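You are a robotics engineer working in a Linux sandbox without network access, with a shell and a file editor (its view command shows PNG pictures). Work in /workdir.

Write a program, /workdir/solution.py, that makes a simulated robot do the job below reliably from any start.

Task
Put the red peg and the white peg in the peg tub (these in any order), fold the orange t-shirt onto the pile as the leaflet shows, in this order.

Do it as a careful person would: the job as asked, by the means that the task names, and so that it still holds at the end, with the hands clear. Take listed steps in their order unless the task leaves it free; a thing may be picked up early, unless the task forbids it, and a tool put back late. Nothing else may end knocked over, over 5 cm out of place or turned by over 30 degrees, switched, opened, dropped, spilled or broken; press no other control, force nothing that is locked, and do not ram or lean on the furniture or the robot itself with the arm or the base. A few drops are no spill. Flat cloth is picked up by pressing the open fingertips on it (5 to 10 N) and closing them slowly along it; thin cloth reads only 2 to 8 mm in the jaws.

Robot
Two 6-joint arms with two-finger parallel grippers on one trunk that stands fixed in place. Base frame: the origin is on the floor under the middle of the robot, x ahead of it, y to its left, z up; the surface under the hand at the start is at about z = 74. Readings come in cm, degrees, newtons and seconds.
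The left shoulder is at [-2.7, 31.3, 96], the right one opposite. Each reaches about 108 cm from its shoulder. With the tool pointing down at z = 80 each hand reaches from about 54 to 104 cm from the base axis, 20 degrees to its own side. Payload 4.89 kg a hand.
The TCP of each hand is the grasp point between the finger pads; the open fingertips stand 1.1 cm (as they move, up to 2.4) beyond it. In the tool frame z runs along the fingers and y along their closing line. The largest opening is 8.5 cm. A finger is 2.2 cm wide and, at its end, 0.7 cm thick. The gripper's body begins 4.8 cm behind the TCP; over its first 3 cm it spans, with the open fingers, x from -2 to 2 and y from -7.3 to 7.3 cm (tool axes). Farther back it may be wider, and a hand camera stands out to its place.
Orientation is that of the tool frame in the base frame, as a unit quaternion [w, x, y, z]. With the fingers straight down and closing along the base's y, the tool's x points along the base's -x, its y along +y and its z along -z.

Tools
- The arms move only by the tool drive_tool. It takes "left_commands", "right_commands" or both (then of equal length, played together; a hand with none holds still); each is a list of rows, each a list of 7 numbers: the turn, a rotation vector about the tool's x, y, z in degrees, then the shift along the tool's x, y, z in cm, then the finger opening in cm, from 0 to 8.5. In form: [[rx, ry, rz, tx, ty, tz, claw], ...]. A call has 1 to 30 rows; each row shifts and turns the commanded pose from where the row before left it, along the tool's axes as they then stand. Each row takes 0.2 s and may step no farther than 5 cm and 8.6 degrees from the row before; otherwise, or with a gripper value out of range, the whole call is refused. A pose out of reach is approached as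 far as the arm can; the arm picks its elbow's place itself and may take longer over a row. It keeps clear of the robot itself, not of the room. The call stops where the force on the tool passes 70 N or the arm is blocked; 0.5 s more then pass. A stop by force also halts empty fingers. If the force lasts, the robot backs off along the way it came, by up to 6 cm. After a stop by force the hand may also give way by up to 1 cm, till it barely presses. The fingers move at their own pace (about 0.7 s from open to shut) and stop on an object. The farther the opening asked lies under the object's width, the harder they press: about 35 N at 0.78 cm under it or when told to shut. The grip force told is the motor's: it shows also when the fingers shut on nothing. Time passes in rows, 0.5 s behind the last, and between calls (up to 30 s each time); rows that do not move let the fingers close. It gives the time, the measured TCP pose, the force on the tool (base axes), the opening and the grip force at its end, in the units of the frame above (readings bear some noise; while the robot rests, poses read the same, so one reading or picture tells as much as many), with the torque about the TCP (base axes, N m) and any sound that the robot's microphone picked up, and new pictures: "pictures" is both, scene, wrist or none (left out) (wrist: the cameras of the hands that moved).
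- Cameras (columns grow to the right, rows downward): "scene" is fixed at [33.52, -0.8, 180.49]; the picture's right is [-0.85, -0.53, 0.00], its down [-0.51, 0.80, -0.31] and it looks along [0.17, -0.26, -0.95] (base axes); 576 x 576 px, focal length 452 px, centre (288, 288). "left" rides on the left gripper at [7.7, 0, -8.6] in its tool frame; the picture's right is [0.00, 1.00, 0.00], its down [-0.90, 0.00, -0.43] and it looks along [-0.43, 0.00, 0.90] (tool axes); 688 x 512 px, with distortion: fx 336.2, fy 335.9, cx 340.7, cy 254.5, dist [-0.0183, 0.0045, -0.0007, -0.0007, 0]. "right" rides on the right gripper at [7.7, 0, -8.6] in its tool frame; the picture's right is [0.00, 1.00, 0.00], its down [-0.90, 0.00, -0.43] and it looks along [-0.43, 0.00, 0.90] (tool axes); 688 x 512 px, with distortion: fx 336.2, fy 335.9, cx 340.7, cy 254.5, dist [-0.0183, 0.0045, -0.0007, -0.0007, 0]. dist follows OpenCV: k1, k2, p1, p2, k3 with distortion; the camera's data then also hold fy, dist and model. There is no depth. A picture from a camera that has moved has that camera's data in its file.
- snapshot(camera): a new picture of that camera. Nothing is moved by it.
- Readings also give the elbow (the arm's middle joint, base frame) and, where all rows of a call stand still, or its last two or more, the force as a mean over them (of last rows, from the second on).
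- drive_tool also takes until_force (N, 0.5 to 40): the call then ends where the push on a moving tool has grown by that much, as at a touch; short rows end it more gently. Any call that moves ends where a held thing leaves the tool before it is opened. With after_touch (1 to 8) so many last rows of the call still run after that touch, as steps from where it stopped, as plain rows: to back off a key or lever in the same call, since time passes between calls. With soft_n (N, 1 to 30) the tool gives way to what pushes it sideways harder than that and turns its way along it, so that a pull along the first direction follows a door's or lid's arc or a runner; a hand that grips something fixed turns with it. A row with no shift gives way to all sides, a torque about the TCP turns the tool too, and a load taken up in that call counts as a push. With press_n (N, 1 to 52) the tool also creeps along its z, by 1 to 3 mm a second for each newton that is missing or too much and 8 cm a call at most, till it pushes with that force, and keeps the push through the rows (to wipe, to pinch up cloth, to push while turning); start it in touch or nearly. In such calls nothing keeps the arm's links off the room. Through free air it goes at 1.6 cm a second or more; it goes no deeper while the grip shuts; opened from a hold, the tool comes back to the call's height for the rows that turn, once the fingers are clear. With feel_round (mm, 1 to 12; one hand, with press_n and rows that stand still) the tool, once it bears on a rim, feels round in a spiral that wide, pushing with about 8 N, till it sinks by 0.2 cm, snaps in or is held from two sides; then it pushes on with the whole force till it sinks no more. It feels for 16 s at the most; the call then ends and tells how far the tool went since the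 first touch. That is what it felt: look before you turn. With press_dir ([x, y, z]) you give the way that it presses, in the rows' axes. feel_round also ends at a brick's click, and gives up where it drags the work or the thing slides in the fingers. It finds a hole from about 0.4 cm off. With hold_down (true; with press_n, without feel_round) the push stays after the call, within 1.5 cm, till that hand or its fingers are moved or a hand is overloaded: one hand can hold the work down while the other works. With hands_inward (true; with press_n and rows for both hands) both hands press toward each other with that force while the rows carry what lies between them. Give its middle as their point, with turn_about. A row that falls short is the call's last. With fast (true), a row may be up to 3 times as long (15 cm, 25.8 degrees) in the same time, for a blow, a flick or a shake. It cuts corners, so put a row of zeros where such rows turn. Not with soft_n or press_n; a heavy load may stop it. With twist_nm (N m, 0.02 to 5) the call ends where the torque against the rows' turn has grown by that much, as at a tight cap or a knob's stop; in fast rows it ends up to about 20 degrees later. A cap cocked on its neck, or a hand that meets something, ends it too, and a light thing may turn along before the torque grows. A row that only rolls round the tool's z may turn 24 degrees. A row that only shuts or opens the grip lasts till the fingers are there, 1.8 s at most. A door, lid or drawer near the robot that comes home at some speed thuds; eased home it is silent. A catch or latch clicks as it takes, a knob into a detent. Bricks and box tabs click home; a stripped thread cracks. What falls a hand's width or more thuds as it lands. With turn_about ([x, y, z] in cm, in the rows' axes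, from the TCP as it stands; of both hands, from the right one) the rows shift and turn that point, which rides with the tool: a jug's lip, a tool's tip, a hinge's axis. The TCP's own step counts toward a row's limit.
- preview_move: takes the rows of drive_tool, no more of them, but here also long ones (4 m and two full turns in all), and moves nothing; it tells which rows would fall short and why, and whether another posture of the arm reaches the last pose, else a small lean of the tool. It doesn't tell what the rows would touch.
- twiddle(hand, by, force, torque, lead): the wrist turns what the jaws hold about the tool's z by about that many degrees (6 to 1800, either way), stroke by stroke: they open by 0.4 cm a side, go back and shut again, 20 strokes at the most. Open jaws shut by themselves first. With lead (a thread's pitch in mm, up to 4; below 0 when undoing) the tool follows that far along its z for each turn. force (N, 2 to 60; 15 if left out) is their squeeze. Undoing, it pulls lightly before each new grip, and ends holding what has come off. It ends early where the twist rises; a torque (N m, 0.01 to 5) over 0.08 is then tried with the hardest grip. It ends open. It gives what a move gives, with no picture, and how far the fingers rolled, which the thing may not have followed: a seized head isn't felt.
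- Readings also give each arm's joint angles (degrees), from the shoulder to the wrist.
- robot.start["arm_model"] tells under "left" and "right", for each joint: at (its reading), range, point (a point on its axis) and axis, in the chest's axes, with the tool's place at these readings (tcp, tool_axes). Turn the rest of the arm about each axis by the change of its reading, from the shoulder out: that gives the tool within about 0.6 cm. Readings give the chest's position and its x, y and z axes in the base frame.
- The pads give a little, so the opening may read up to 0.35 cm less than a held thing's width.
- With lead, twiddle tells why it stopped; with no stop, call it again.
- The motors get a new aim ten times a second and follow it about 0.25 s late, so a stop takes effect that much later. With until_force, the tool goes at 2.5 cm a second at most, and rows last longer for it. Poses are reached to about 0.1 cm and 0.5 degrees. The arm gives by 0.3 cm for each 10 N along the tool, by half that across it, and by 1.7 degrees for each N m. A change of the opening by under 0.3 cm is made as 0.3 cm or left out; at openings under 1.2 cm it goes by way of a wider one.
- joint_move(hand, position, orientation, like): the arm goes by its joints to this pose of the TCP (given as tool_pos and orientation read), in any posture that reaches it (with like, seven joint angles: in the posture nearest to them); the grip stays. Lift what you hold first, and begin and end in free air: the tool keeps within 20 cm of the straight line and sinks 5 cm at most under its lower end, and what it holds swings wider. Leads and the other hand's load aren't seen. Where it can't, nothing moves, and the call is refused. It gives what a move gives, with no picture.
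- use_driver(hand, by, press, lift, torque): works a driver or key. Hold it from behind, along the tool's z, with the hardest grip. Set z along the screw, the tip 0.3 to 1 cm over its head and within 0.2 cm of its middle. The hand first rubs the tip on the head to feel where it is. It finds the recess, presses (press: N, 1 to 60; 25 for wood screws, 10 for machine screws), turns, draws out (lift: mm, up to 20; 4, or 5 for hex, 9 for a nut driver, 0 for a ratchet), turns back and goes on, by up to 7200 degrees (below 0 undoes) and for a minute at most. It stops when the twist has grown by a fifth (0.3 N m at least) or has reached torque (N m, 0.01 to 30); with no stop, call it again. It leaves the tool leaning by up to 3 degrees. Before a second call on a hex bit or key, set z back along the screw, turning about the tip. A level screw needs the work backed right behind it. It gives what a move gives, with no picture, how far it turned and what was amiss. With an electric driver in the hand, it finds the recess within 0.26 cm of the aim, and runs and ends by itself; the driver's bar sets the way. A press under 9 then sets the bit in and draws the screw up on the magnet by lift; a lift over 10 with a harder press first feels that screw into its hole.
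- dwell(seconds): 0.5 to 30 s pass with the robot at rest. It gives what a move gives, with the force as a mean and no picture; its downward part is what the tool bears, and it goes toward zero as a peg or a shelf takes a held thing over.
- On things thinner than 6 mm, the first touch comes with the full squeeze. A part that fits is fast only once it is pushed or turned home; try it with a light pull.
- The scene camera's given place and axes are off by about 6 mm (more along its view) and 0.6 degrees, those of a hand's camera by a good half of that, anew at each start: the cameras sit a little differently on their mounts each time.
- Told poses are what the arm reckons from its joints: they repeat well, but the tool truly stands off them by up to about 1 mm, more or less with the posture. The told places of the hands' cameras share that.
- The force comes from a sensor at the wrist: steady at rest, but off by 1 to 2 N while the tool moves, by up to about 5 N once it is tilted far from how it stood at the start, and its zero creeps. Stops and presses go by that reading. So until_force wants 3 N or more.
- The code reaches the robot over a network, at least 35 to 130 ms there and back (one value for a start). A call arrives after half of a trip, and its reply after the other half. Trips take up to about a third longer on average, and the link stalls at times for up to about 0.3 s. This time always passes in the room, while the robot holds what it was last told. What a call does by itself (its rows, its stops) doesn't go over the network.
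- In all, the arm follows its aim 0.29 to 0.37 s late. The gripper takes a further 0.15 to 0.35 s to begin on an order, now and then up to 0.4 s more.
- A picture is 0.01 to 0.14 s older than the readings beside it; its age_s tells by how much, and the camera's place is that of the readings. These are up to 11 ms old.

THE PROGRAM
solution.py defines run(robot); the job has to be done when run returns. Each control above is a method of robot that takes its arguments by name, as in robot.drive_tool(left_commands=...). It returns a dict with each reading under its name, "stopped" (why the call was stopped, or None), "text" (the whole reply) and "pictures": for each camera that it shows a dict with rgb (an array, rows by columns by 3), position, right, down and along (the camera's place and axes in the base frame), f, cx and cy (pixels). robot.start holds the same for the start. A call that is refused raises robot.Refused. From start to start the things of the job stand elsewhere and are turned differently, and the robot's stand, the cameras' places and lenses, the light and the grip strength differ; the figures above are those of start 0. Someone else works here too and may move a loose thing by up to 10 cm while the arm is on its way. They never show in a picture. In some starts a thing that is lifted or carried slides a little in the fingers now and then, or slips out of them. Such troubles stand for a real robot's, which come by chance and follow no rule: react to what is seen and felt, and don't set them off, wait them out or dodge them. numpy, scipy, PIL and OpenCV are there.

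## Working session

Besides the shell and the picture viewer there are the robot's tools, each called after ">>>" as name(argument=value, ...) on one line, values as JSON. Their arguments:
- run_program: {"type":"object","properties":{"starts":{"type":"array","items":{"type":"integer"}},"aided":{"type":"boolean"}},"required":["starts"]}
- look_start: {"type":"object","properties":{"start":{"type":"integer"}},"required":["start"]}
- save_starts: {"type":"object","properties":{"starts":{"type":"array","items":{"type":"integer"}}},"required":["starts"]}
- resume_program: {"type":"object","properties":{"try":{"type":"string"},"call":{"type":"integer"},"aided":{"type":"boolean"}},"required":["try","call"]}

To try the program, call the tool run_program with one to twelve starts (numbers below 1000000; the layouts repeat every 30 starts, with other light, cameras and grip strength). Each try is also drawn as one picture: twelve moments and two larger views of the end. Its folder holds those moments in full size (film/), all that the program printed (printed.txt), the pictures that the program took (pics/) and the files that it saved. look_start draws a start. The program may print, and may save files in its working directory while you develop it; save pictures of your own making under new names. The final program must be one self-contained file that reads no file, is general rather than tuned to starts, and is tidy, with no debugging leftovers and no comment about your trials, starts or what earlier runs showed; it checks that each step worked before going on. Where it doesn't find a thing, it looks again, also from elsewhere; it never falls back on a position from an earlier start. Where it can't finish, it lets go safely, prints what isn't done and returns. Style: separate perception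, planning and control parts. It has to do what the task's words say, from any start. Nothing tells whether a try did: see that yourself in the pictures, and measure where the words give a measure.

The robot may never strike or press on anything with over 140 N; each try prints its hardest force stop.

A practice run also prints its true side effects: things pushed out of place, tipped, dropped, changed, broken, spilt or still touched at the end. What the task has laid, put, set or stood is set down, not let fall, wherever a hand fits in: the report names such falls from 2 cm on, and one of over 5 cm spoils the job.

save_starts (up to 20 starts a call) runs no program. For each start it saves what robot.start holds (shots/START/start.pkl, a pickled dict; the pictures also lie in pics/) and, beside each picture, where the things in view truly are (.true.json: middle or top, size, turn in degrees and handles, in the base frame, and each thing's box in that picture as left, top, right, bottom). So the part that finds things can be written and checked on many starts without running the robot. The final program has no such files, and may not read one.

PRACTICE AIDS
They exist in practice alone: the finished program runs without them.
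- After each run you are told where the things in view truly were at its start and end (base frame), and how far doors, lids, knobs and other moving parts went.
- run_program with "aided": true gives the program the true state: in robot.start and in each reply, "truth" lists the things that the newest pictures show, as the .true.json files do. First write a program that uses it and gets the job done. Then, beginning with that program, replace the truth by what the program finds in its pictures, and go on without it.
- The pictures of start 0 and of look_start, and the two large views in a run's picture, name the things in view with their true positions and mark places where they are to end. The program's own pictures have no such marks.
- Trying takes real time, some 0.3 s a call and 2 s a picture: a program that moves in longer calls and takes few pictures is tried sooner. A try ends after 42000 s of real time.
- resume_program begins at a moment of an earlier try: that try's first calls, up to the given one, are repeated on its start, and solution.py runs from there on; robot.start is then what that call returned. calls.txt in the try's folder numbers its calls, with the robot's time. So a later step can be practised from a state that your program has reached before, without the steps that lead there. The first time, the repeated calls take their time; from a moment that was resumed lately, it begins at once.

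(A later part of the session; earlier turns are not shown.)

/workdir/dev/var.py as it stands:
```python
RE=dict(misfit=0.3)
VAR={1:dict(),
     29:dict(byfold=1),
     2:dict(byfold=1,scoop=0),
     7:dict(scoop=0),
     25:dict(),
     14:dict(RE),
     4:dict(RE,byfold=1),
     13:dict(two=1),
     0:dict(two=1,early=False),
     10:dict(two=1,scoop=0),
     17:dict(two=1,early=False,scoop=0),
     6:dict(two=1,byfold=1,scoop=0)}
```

View /tmp/s0.png

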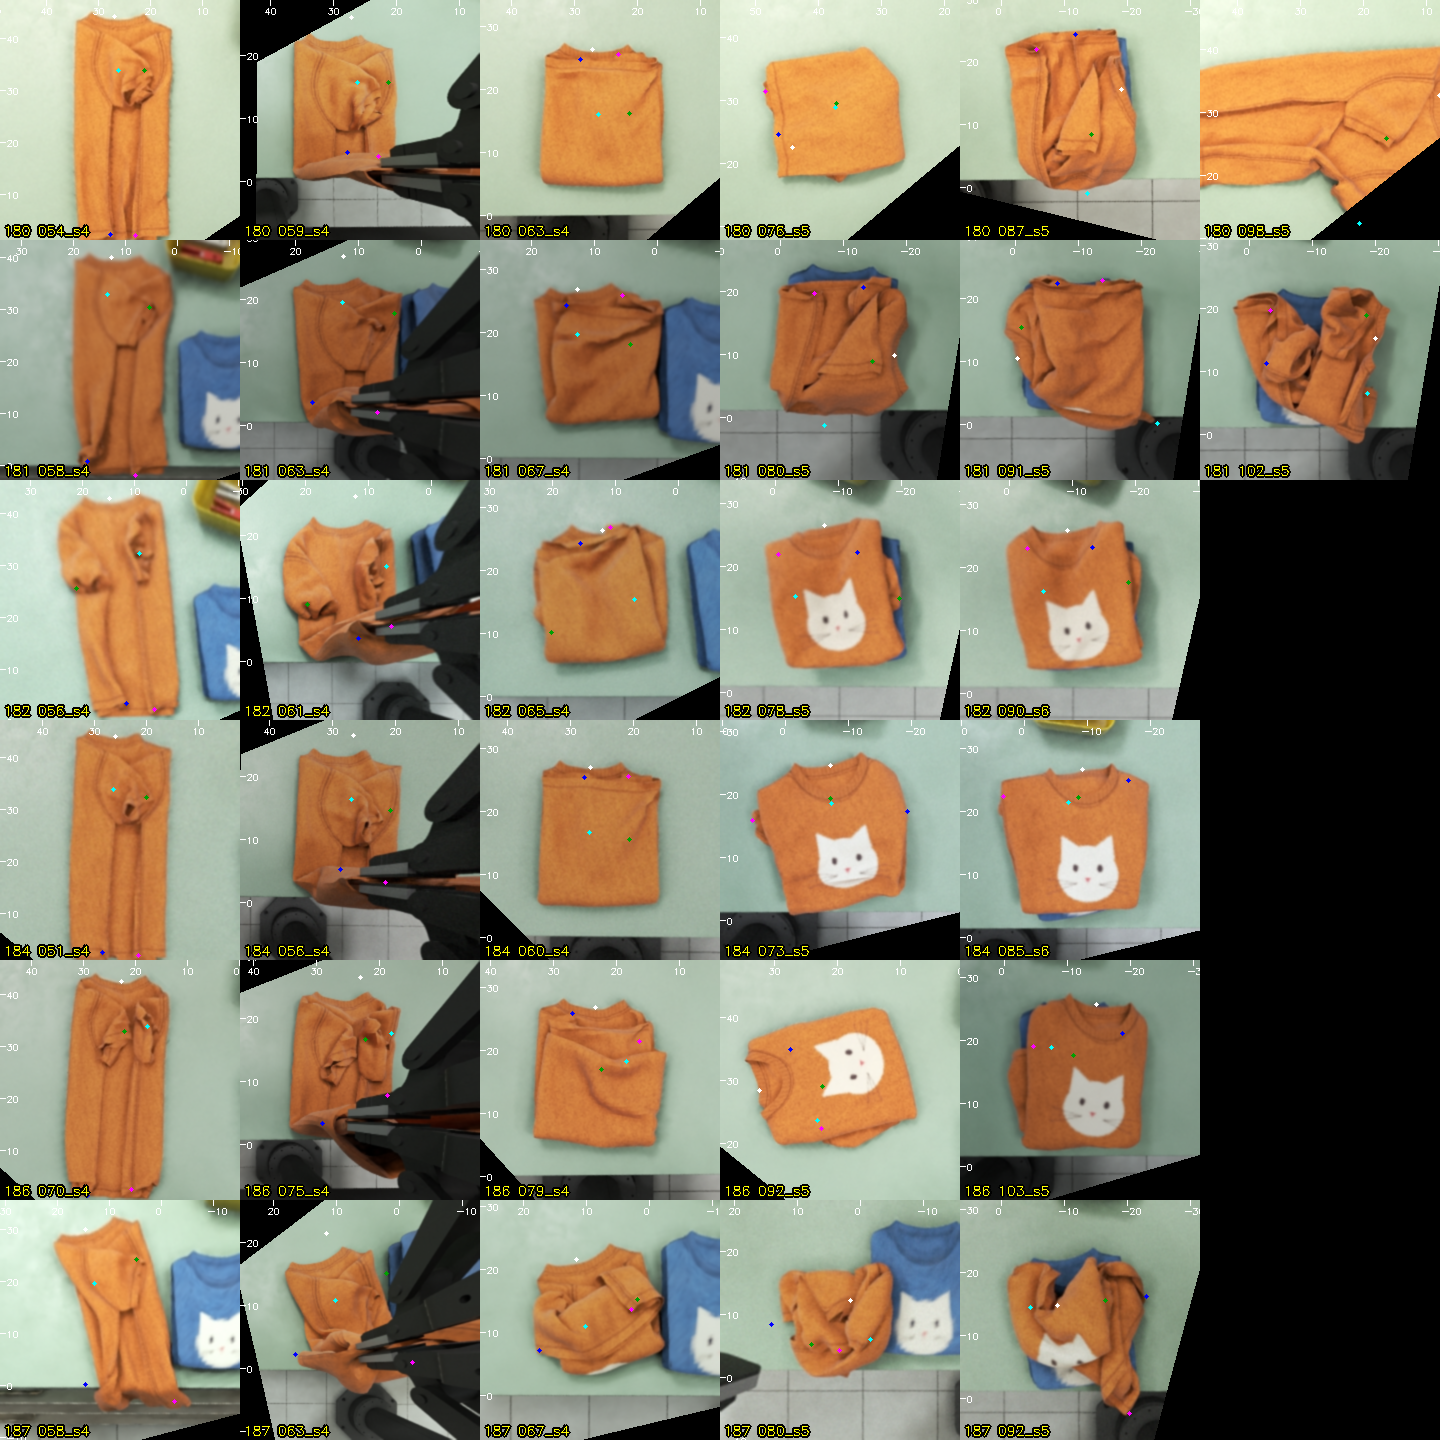

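View /tmp/s1.png

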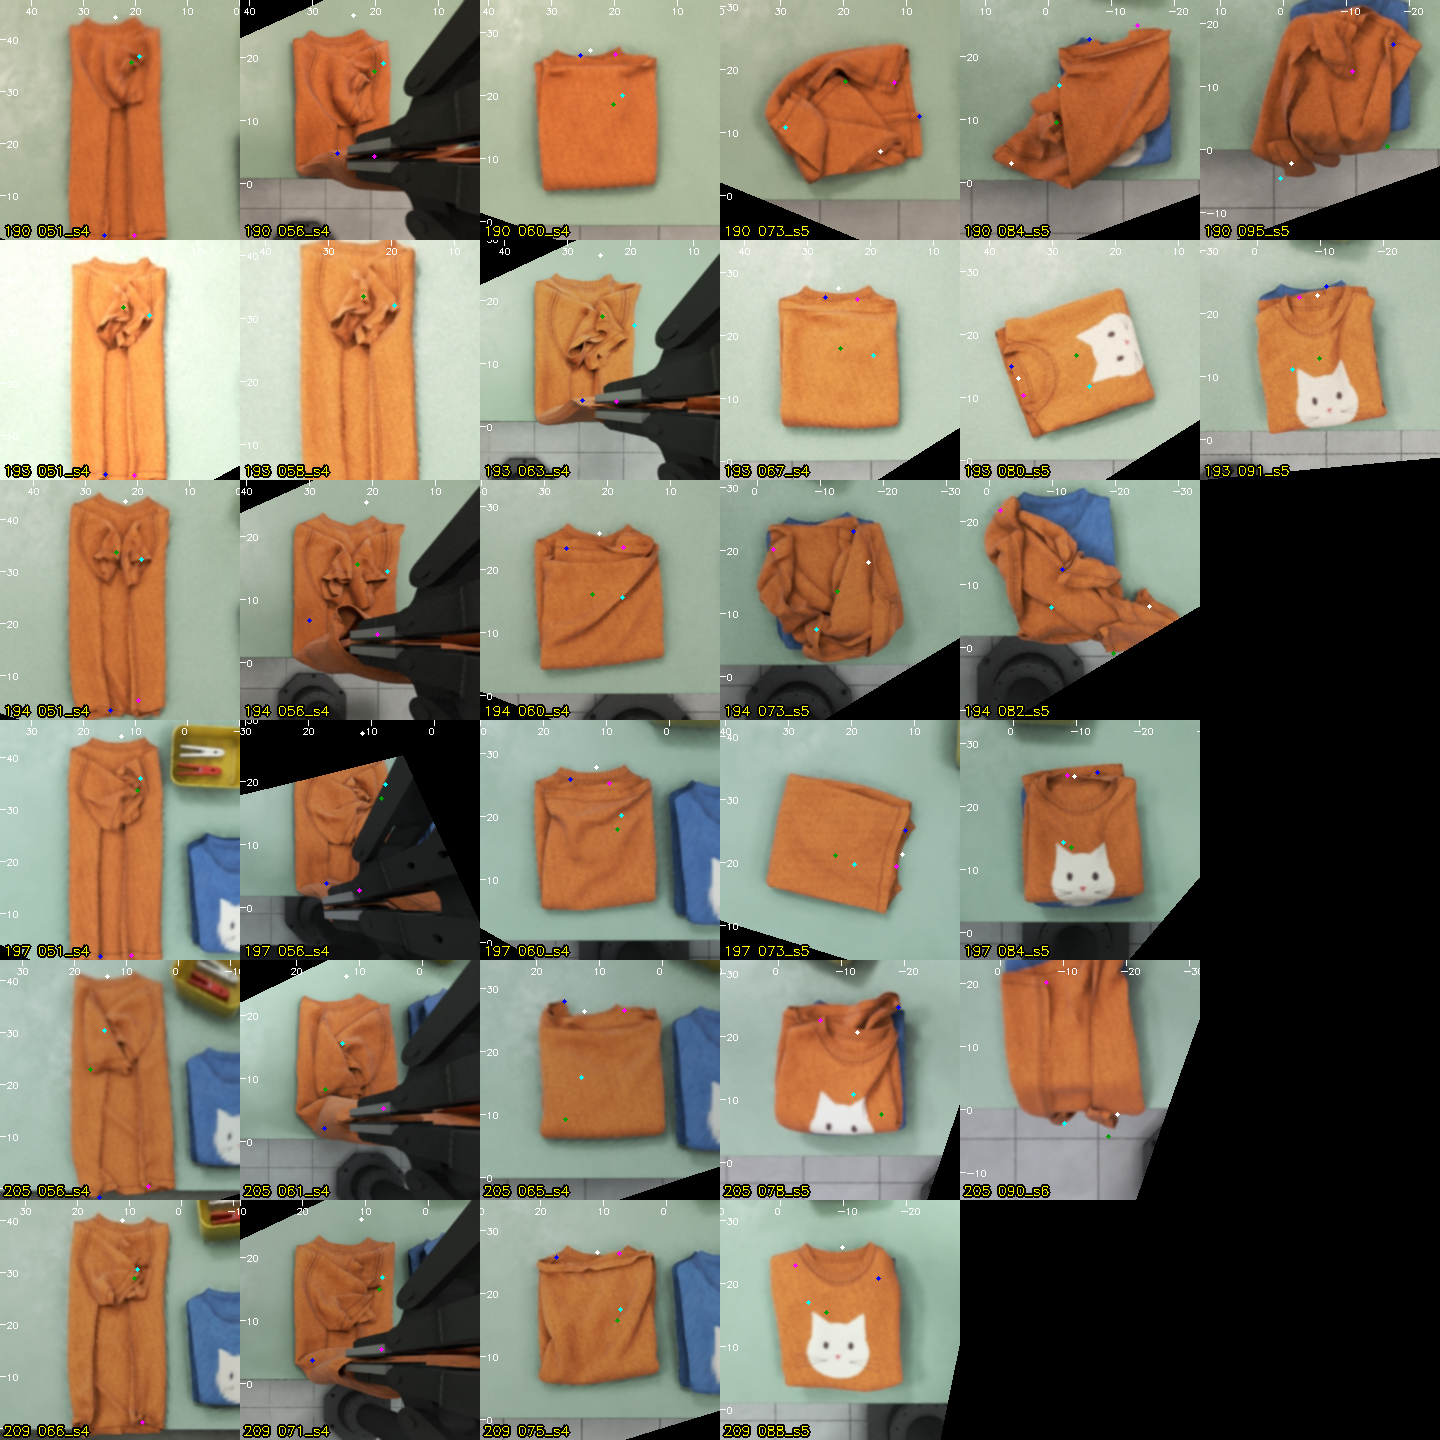

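```bash
cd /workdir; wc -l src/*.py dev/instr.py dev/var.py; cat src/10_geometry.py src/20_perception.py
```

```text
  181 src/10_geometry.py
  328 src/20_perception.py
  256 src/30_routes.py
  282 src/35_moves.py
  138 src/40_control.py
  364 src/50_job.py
  128 dev/instr.py
   13 dev/var.py
 1690 total
import re
from collections import namedtuple
from dataclasses import dataclass, replace
from itertools import product

import cv2
import numpy as np
from scipy.ndimage import convolve1d
from scipy.spatial.distance import cdist
from scipy.spatial.transform import Rotation

# Lengths are in cm and angles in degrees. Work is planned in the table's frame:
# a runs inward from its near edge, b to the left, h up from its top.

HANDS = ('left', 'right')
SIDE = {'left': 1, 'right': -1}
TABLE_Z = 74.0
UP = np.array([0., 0., 1.])


class Trouble(Exception):
    """A step could not be planned or did not work."""


# ---------------------------------------------------------------- geometry

def unit(v):
    v = np.asarray(v, float)
    return v / np.linalg.norm(v, axis=-1, keepdims=True)


def heading(v):
    return float(np.degrees(np.arctan2(v[1], v[0])))


def towards(angle):
    return np.array([np.cos(np.radians(angle)), np.sin(np.radians(angle))])


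def wrap(angle, period=360):
    return (angle + period / 2) % period - period / 2


@dataclass
class Frame:
    """A level frame: its origin and the heading of its first axis."""
    origin: np.ndarray
    angle: float

    @property
    def axes(self):
        return np.array([towards(self.angle), towards(self.angle + 90)])

    def local(self, points):
        return (np.asarray(points, float) - self.origin) @ self.axes.T

    def outer(self, points):
        return self.origin + np.asarray(points, float) @ self.axes

    def moved(self, shift):
        return Frame(self.origin + shift, self.angle)

    def direction(self, v):
        """A direction of the robot's base frame in this frame."""
        return np.append(self.axes @ np.asarray(v[:2], float), v[2])

    def place(self, p):
        """A point of the robot's base frame in this frame, with its height over the table."""
        return np.append(self.local(p[:2]), p[2] - TABLE_Z)


@dataclass
class Box:
    """Something that stands on the table: its middle and heading, half its length and width, its height."""
    frame: Frame
    half: np.ndarray
    height: float

    @property
    def corners(self):
        return self.frame.outer(np.array([[1, 1], [1, -1], [-1, -1], [-1, 1]]) * self.half)

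    def distance(self, points):
        return np.linalg.norm(np.maximum(0, np.abs(self.frame.local(points)) - self.half), axis=-1)


# ---------------------------------------------------------------- arm model
# A spot is [a, b, h, yaw, lean_a, lean_b]: where the fingertips are, the heading of the
# tool's -x (its camera is behind) and the way and angle by which the fingers lean.

FINGER_TIP = 2.4
FINGER_HALF_WIDTH = 1.1
HAND_CAMERA = np.array([7.7, 0., -8.6])
UPPER_ARM, FOREARM, WRIST_SIDE, WRIST_LINK, TOOL_LENGTH = 42.5, 39.2, 13.4, 10.0, 24.2
LONGEST, SHORTEST, MOST_ROLL, MOST_RISE = 80.8, 20.0, 163.0, 120.0
EASY_SPAN, FAST_SPAN = 78.0, 73.0
TRUNK_FRONT, TRUNK_TOP = 18.0, 11.0
# Spheres that cover the gripper: centre in tool axes, and radius.
TOOL_SPHERES = np.array([[0, 0, -26, 4.6], [0, 0, -20, 4.3], [0, 0, -15, 4.3], [0, 0, -10.5, 4.2],
                         [7.3, 0, -10, 2.9], [0, 4.4, -6, 2.2], [0, -4.4, -6, 2.2], [0, 0, -6, 2.2],
                         [0, 0, -2, 2.0], [0, 0, 1, 2.0]])
UPPER_SPHERES, FINGER_SPHERES = 13, 2


def tool_poses(spots):
    """TCP positions and orientations of spots."""
    spots = np.atleast_2d(spots)
    yaw = np.radians(spots[:, 3])
    c, s, o = np.cos(yaw), np.sin(yaw), np.zeros(len(spots))
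    down = np.array([[-c, -s, o], [-s, c, o], [o, o, o - 1]]).transpose(2, 0, 1)
    lean = Rotation.from_rotvec(np.stack([spots[:, 5], -spots[:, 4], o], 1), degrees=True)
    turn = lean.as_matrix() @ down
    clear = FINGER_HALF_WIDTH * np.abs(turn[:, 2, :1])
    return spots[:, :3] - FINGER_TIP * turn[:, :, 2] + clear * UP, turn


def spot_of(position, turn, yaw_near):
    """The spot of a TCP pose, with the yaw that is nearest to yaw_near."""
    along = turn[:, 2]
    level = np.hypot(*along[:2])
    lean = along[:2] / max(level, 1e-9) * np.degrees(np.arctan2(level, -along[2]))
    upright = Rotation.from_rotvec([-lean[1], lean[0], 0], degrees=True).as_matrix() @ turn
    yaw = yaw_near + wrap(heading(-upright[:, 0]) - yaw_near)
    tip = position + FINGER_TIP * along - FINGER_HALF_WIDTH * abs(turn[2, 0]) * UP
    return np.array([*tip, yaw, *lean])


class Arm:
    """Reach and bulk of one arm, in the given frame."""

    def __init__(self, hand, frame):
        self.side = SIDE[hand]
        self.frame = frame
        self.base = frame.place([6.0, 42.0 * self.side, 96.0])
        self.ahead = -frame.angle

    def bearing(self, point):
        return self.ahead + wrap(heading(np.asarray(point[:2]) - self.base[:2]) - self.ahead)

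    def distance(self, point):
        return float(np.linalg.norm(np.asarray(point[:2]) - self.base[:2]))

    def rest(self, outward):
        bearing = self.ahead + outward * self.side
        return np.array([*(self.base[:2] + 52 * towards(bearing)), 38, bearing, 0, 0])

    def posture(self, spots, easy=EASY_SPAN):
        """For each spot: how hard it is on the arm (inf if out of reach), and spheres over the arm."""
        spots = np.atleast_2d(spots)
        tcp, turn = tool_poses(spots)
        wrist3 = tcp - TOOL_LENGTH * turn[:, :, 2]
        out = wrist3 - self.base
        radius = np.hypot(out[:, 0], out[:, 1])
        swing = np.arctan2(out[:, 1], out[:, 0]) + self.side * np.arcsin(np.minimum(1, WRIST_SIDE / radius))
        forward = np.stack([np.cos(swing), np.sin(swing), 0 * swing], 1)
        left = np.cross(UP, forward)
        wrist2 = wrist3 - WRIST_LINK * unit(np.cross(turn[:, :, 2], left))
        wrist1 = wrist2 + self.side * WRIST_SIDE * left
        span = np.linalg.norm(wrist1 - self.base, axis=1)
        rise = np.arctan2(wrist1[:, 2] - self.base[2], ((wrist1 - self.base) * forward).sum(1)) + np.arccos(
            np.clip((UPPER_ARM ** 2 + span ** 2 - FOREARM ** 2) / (2 * UPPER_ARM * span), -1, 1))
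        elbow = self.base + UPPER_ARM * (forward * np.cos(rise)[:, None] + UP * np.sin(rise)[:, None])
        link = (wrist3 - wrist2) / WRIST_LINK
        roll = np.degrees(np.arctan2((turn[:, :, 0] * np.cross(turn[:, :, 2], link)).sum(1),
                                     -(turn[:, :, 0] * link).sum(1)))
        wound = spots[:, 3] - self.ahead - wrap(np.degrees(swing) - self.ahead)
        fine = ((span < LONGEST) & (span > SHORTEST) & (radius > 22) & (rise < np.radians(MOST_RISE))
                & (np.abs(roll) < MOST_ROLL) & (np.abs(wound) < 215) & ((np.abs(wound) < 120) | (wound * roll > 0)))
        strain = (np.maximum(0, span - easy) / 1.5) ** 2 + (np.maximum(0, 28 - np.minimum(span, radius)) / 5) ** 2

        inner = -self.side * 13.8 * left
        links = [(self.base + inner, self.base + 0 * inner, 2, 10.5), (self.base + inner, elbow + inner, 4, 7.5),
                 (elbow, wrist1, 7, 4.4), (wrist1, wrist2, 3, 4.6), (wrist2, (wrist2 + wrist3) / 2, 2, 4.6)]
        centres = [p + (q - p) * t for p, q, count, _ in links for t in np.linspace(0, 1, count)]
        centres += [tcp + turn @ sphere[:3] for sphere in TOOL_SPHERES]
        centres = np.stack(centres, 1)
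        radii = np.array([size for _, _, count, size in links for _ in range(count)] + list(TOOL_SPHERES[:, 3]))
        off_trunk = np.hypot(np.maximum(0, self.frame.outer(centres[:, :, :2])[:, :, 0] - TRUNK_FRONT),
                             np.maximum(0, centres[:, :, 2] - TRUNK_TOP))
        fine &= (off_trunk > radii)[:, UPPER_SPHERES:].all(1)
        return np.where(fine, strain, np.inf), centres, radii


# ---------------------------------------------------------------- perception: maps and masks

PIXEL = 0.2
FINGER_ROW = 298
# Ranges of hue, and the least saturation and brightness.
Colour = namedtuple('Colour', 'low high saturation brightness')
ORANGE, YELLOW = Colour(10, 43, 0.40, 0.12), Colour(39, 70, 0.42, 0.2)
BLUE, RED = Colour(204, 232, 0.30, 0.08), Colour(-22, 9, 0.42, 0.15)


def disc(radius):
    size = 2 * int(round(radius / PIXEL)) + 1
    return cv2.getStructuringElement(cv2.MORPH_ELLIPSE, (size, size))


def morph(mask, how, radius):
    return cv2.morphologyEx(mask.astype(np.uint8), how, disc(radius)) > 0


def filled(mask):
    outlines = cv2.findContours(mask.astype(np.uint8), cv2.RETR_EXTERNAL, cv2.CHAIN_APPROX_NONE)[0]
    return cv2.drawContours(np.zeros(mask.shape, np.uint8), outlines, -1, 1, -1) > 0


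def area(mask):
    return np.count_nonzero(mask) * PIXEL ** 2


def hull(points):
    return cv2.convexHull(np.float32(points))[:, 0].astype(float)


class TopView:
    """A picture redrawn as a map of the level plane at some height over the table."""

    def __init__(self, picture, centre, half, height):
        steps = np.arange(half, -half, -PIXEL)
        self.grid = np.stack(np.meshgrid(centre[0] + steps, centre[1] + steps, indexing='ij'), -1)
        rays = np.dstack([self.grid, np.full(self.grid.shape[:2], height)]) - picture['position']
        depth = np.maximum(rays @ picture['along'], 1e-3)
        x, y = rays @ picture['right'] / depth, rays @ picture['down'] / depth
        k1, k2, p1, p2, k3 = picture.get('dist', (0,) * 5)
        r2 = np.minimum(x * x + y * y, 4)
        gain = 1 + r2 * (k1 + r2 * (k2 + r2 * k3))
        column = picture['cx'] + picture['f'] * (x * gain + 2 * p1 * x * y + p2 * (r2 + 2 * x * x))
        row = picture['cy'] + picture.get('fy', picture['f']) * (y * gain + p1 * (r2 + 2 * y * y) + 2 * p2 * x * y)
        rows, columns = picture['rgb'].shape[:2]
        self.seen = ((r2 < 4) & (column >= 0) & (column <= columns - 1) & (row >= 0)
                     & (row <= (FINGER_ROW if picture['on_hand'] else rows - 1)))
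        rgb = cv2.remap(picture['rgb'], np.float32(column), np.float32(row), cv2.INTER_LINEAR,
                        borderMode=cv2.BORDER_REPLICATE)
        self.rgb = cv2.GaussianBlur(np.float32(rgb) / 255, (0, 0), 0.7)
        self.hue, self.saturation, self.brightness = cv2.split(cv2.cvtColor(self.rgb, cv2.COLOR_RGB2HSV))

    def shows(self, colour):
        return (self.seen & ((self.hue - colour.low) % 360 < colour.high - colour.low)
                & (self.saturation > colour.saturation) & (self.brightness > colour.brightness))

    def shirt_colour(self):
        """The shirt's orange in this picture: the brighter that is, the nearer it comes to the tub's yellow."""
        mask = self.patch(ORANGE, 120)
        hue = 0 if mask is None else np.median(self.hue[mask & self.shows(ORANGE)])
        return ORANGE._replace(high=max(36, hue + 8))

    def white_marks(self):
        """From 0 to 1: how much paler each point is than what lies round it."""
        pale = np.uint8(255 * self.rgb.min(-1))
        ground = cv2.medianBlur(pale, len(disc(3.2)))
        return np.clip((np.float32(pale) - ground) / (0.2 * np.percentile(pale[self.seen], 98) + 1), 0, 1)

    def patch(self, colour, least):
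        """The mask of a patch of a colour with its holes filled: a large one near the middle of the map.
        None if there is none of at least so many square cm."""
        mask = filled(morph(morph(self.shows(colour), cv2.MORPH_CLOSE, 0.4), cv2.MORPH_OPEN, 0.4))
        _, labels, stats, middles = cv2.connectedComponentsWithStats(mask.astype(np.uint8))
        areas = stats[1:, cv2.CC_STAT_AREA] * PIXEL ** 2
        off = np.linalg.norm(middles[1:] - len(mask) / 2, axis=1) / len(mask)
        merit = np.where(areas >= least, np.minimum(areas, 4 * least) / (1 + (4 * off) ** 2), 0)
        return labels == 1 + merit.argmax() if merit.any() else None

    def whole(self, mask):
        """Whether a thing lies all within what the picture shows."""
        unseen = ~self.seen
        unseen[[0, -1]] = unseen[:, [0, -1]] = True
        return not (morph(mask, cv2.MORPH_DILATE, 0.4) & unseen).any()

    def match(self, evidence, outline, angles, reach):
        """The frame, within reach of the map's middle, in which an outline best holds the evidence
        and has none round about it; and how well it does so, from 0 to 1."""
        size = int((np.linalg.norm(outline, axis=1).max() + 1.2) / PIXEL)
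        seen = np.float32(self.seen)
        evidence = np.float32(evidence) * seen
        allowed = np.linalg.norm(self.grid - self.grid.mean((0, 1)), axis=-1) < reach
        best = (None, -1.0)
        for angle in angles:
            corners = (size - Frame(0, angle).outer(outline) / PIXEL)[:, ::-1]
            inside = cv2.fillPoly(np.zeros((2 * size + 1,) * 2, np.uint8), [np.int32(corners * 16)], 1, shift=4)
            round_about = morph(inside, cv2.MORPH_DILATE, 1.0) & ~morph(inside, cv2.MORPH_DILATE, 0.2)
            means = []
            for zone in np.float32([inside, round_about]):
                total, shown = (cv2.filter2D(image, -1, zone / zone.sum(), borderType=cv2.BORDER_CONSTANT)[allowed]
                                for image in (evidence, seen))
                means.append(total / np.maximum(shown, max(0.1, 0.6 * shown.max())))
            score = means[0] - means[1]
            if score.max() > best[1]:
                best = (Frame(self.grid[allowed][score.argmax()], float(angle)), float(score.max()))
        return best


# ---------------------------------------------------------------- perception: the things

PILE_HEIGHT, TUB_HEIGHT, TUB_FLOOR, PEG_HEIGHT = 4.2, 5.0, 0.4, 1.6
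PEG_OUTLINE = np.array([(4.2, 0.3), (3.2, 0.65), (0, 0.75), (-4.2, 1.0), (-4.2, 0.65), (-0.8, 0.2), (-0.8, -0.2),
                        (-4.2, -0.65), (-4.2, -1.0), (0, -0.75), (3.2, -0.65), (4.2, -0.3)])


def find_layout(picture):
    """From the scene camera: the middles of the pile and of the heap, and a frame on the table's edge."""
    view = TopView(picture, (50, -10), 75, 3.0)
    masks = [view.patch(colour, 120) for colour in (BLUE, view.shirt_colour())]
    if any(mask is None for mask in masks):
        return None
    pile, heap = (view.grid[mask].mean(0) for mask in masks)
    frame = table_frame(picture, pile, round(heading(heap - pile)) - 90, 25, (9, 24))
    return frame and (pile, heap, frame)


def table_frame(picture, pile, angle, spread, distances):
    """A frame on the table's near edge, at one of some distances in front of the pile:
    the sharpest straight step from the grey floor or the dark front to the top."""
    view = TopView(picture, Frame(pile, angle).outer([0, 15]), 48, 0.0)
    red, green, blue = cv2.split(view.rgb)
    greenness = (green - (red + blue) / 2) / (red + green + blue + 0.05)
    bare = view.seen & (np.abs(Frame(pile, angle).local(view.grid) - [15, 20]) < [16, 12]).all(-1)
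    if not bare.any():
        return None
    likeness = np.clip(np.minimum(1 + (greenness - np.median(greenness[bare])) / 0.025,
                                  (green / np.median(green[bare]) - 0.5) / 0.25), 0, 1)
    likeness[~view.seen] = np.nan
    inward = np.arange(-distances[1] - 1, 1 - distances[0], PIXEL)
    band = np.stack(np.meshgrid(inward, np.arange(-18, 50, 0.5), indexing='ij'), -1)
    best = (0.35, None)
    for trial in angle + np.arange(-spread, spread + 0.1, 0.5):
        cells = np.float32(view.grid[0, 0] - Frame(pile, trial).outer(band)) / PIXEL
        strip = cv2.remap(likeness, cells[..., 1], cells[..., 0], cv2.INTER_NEAREST, borderValue=np.nan)
        steps = convolve1d(strip, np.repeat([1, -1], 5) / 5, axis=0, mode='constant', cval=np.nan)
        score = np.nansum(steps, 1) / np.maximum(np.isfinite(steps).sum(1), 50)
        if score.max() > best[0]:
            best = (score.max(), Frame(Frame(pile, trial).outer([inward[score.argmax()] + PIXEL / 2, 10]), trial))
    return best[1]


def upright_box(points, angle, height):
    """The box round some points whose sides follow their outline, headed within 45 degrees of angle."""
    outline = hull(points)
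    edges = np.roll(outline, -1, 0) - outline
    lengths, headings = np.linalg.norm(edges, axis=1), np.array([heading(edge) for edge in edges])
    angle += wrap(cv2.minAreaRect(np.float32(points))[2] - angle, 90)
    for _ in range(3):
        off = wrap(headings - angle, 90)
        angle += np.average(off, weights=lengths * (np.abs(off) < 8) + 1e-6)
    low, high = np.percentile(Frame(0, angle).local(points), [0.1, 99.9], axis=0)
    return Box(Frame(Frame(0, angle).outer((low + high) / 2), angle), (high - low) / 2 + PIXEL / 2, height)


def find_box(picture, near, colour, least, height):
    view = TopView(picture, near, 28, height)
    mask = view.patch(colour, least)
    return upright_box(view.grid[mask], 0.0, height) if mask is not None and view.whole(mask) else None


def find_pile(picture, near):
    """The pile's box, with its rounded edges, which lie in shade."""
    pile = find_box(picture, near, BLUE, 150, PILE_HEIGHT)
    return pile and replace(pile, half=pile.half + [0.8, 0.55])


def find_tub(picture, near):
    """The tub's box, headed along its length."""
    tub = find_box(picture, near, YELLOW, 80, TUB_HEIGHT)
    if tub and tub.half[1] > tub.half[0]:
        return Box(Frame(tub.frame.origin, tub.frame.angle + 90), tub.half[::-1], tub.height)
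    return tub


def tub_shift(picture, tub):
    """How far the tub stands from where it was, by a picture that shows a part of it."""
    view = TopView(picture, tub.frame.origin, 22, tub.height)
    mask = view.patch(YELLOW, 25)
    if mask is None:
        return None
    frame, score = view.match(mask, tub.frame.local(tub.corners), tub.frame.angle + np.arange(-45, 46, 5), 12)
    return frame.origin - tub.frame.origin if score > 0.6 else None


def find_peg(picture, colour, near, reach, floor, angles=range(0, 360, 8)):
    """The frame of a peg that lies on a level floor, within reach of a point."""
    view = TopView(picture, near, reach + 6, floor + 0.8 * PEG_HEIGHT)
    if not view.seen.any():
        return None
    evidence = view.shows(RED) if colour == 'red' else view.white_marks() * (view.saturation < 0.4)
    frame, _ = view.match(evidence, PEG_OUTLINE, angles, reach)
    frame, score = view.match(evidence, PEG_OUTLINE, frame.angle + np.arange(-6, 7, 2), reach)
    return frame if score > 0.45 else None


def peg_in_tub(picture, colour, tub):
    view = TopView(picture, tub.frame.origin, 12, TUB_FLOOR + PEG_HEIGHT)
    white = view.seen & (view.saturation < 0.38) & (view.brightness > 0.25)
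    inside = morph(filled(morph(view.shows(YELLOW), cv2.MORPH_CLOSE, 1.4)), cv2.MORPH_ERODE, 0.6)
    return area((view.shows(RED) if colour == 'red' else white) & inside) > 3.5


# ---------------------------------------------------------------- perception: the shirt

def find_shirt(picture, near, height):
    """The points that the shirt covers, if it is all in view."""
    view = TopView(picture, near, 38, height)
    mask = view.patch(view.shirt_colour(), 150)
    return view.grid[mask] if mask is not None and view.whole(mask) else None


def find_packet(picture, near, height):
    """The points that the folded shirt covers, and whether its print shows."""
    view = TopView(picture, near, 38, height)
    mask = view.patch(view.shirt_colour(), 150)
    if mask is None or not view.whole(mask):
        return None
    mask = cv2.fillConvexPoly(np.zeros(mask.shape, np.uint8), cv2.convexHull(cv2.findNonZero(np.uint8(mask))), 1) > 0
    pale = morph(mask, cv2.MORPH_ERODE, 1.6) & (view.saturation < 0.3)
    return view.grid[mask], area(morph(pale, cv2.MORPH_OPEN, 0.6)) > 15


def common(points, others):
    return points[np.isin(points @ [1, 1j], others @ [1, 1j])]


def extreme(points, direction):
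    """The middle of the few points that lie farthest in a direction."""
    along = points @ unit(direction)
    return points[along > along.max() - 0.25].mean(0)


def extents(points, axis, stations):
    """The least and the greatest other coordinate of the points at each station along an axis."""
    rows = [points[np.abs(points[:, axis] - station) < 0.3, 1 - axis] for station in stations]
    return np.array([(row.min(), row.max()) if len(row) else (np.nan, np.nan) for row in rows]).T


def straight_line(x, y):
    """The slope and offset of the line that most of the points follow."""
    x, y = x[np.isfinite(y)], y[np.isfinite(y)]
    if len(x) < 8:
        raise Trouble('the shirt has no straight side')
    line = np.polyfit(x, y, 1)
    for scale in (1.0, 0.5, 0.3, 0.3):
        line = np.polyfit(x, y, 1, w=1 / (1 + ((y - np.polyval(line, x)) / scale) ** 2))
    return line


def sleeve_ends(points):
    """The two ends of a heap's longest diameter, the left one first."""
    outline = hull(points)
    gaps = cdist(outline, outline)
    return sorted(outline[list(np.unravel_index(gaps.argmax(), gaps.shape))], key=lambda p: -p[1])


class Outline:
    """The shirt seen from above, in a frame that runs from the middle of its near end along its middle line.
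    Its sides are straight for so far from that end. With a guide, only one side is: the one that lies
    so far to the left of the middle line."""

    def __init__(self, points, angle, straight, guide=None):
        self.frame = Frame(points.mean(0), angle)
        for _ in range(4):
            local = self.frame.local(points)
            near = np.percentile(local[:, 0], 2) - 0.5
            stations = np.arange(near + 3, min(near + straight, local[:, 0].max() - 4), 0.5)
            right, left = extents(local, 0, stations)
            middle = (left + right) / 2 if guide is None else (left if guide > 0 else right) - guide
            slope, offset = straight_line(stations, middle)
            self.frame = Frame(self.frame.outer([near, offset + slope * near]),
                               self.frame.angle + np.degrees(np.arctan(slope)))
        self.width = float(np.nanmedian(left - right))
        near_end = extents(self.frame.local(points), 1, np.arange(-7, 7.1, 0.5))[0]
        self.frame.origin = self.frame.outer([np.nanmedian(near_end), 0])
        self.points = self.frame.local(points)
        self.length = float(self.points[:, 0].max())
        self.middle = Frame(self.frame.outer([self.length / 2, 0]), self.frame.angle)

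    def corner(self, side):
        """A corner of the near end: where its line meets that of the side."""
        edge = side * np.nanmedian(self.edge(side, np.arange(1.5, 4.6, 0.5)))
        return np.array([np.nanmedian(extents(self.points, 1, edge - side * np.arange(1, 3.1, 0.5))[0]), edge])

    def edge(self, side, stations):
        """How far a side lies from the middle line at some distances from the near end."""
        return side * extents(self.points, 0, stations)[int(side > 0)]

    def far_end(self, station):
        """How far the shirt reaches from the near end, within a finger's width of a station across it."""
        return float(np.nanmax(extents(self.points, 1, station + np.linspace(-1, 1, 5))[1]))

    def lies_open(self, slack):
        """Whether the body is spread with both shoulders out and its sides straight, whatever the sleeves do."""
        shoulders = extents(self.points, 1, np.array([-0.3, -0.2, 0.2, 0.3]) * self.width)[1]
        sides = extents(self.points, 0, np.arange(2, 0.6 * self.width))
        return bool(self.length > 1.3 * self.width - slack and shoulders.min() > 1.22 * self.width - 2 * slack
                    and np.abs(np.abs(sides) - self.width / 2).max() < 1.3 + slack)


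def collar_shift(pictures, collar):
    """How far the collar end of the shirt lies from a frame on its tips, by pictures taken while the hem is held up.
    None if they don't show it."""
    views = [TopView(dict(picture, on_hand=False), collar.outer([-4, 0]), 20, 0.6) for picture in pictures]
    shown = [view.shows(view.shirt_colour()) for view in views]
    local = collar.local(views[0].grid)
    mask = morph(np.any(shown, 0), cv2.MORPH_OPEN, 0.4) & (np.abs(local + [3, 0]) < [9, 17]).all(-1)
    if area(mask) < 80:
        return None
    points = local[mask]
    right, left = extents(points, 0, points[:, 0].max() - np.arange(5, 8.1, 0.5))
    middle = np.nanmedian(left + right) / 2
    tips = [points[side * (points[:, 1] - middle) > 2, 0].max(initial=-np.inf) for side in (1, -1)]
    shift = np.array([np.mean(tips), middle])
    return shift @ collar.axes if abs(tips[0] - tips[1]) < 3.5 and np.abs(shift).max() < 5 else None
```

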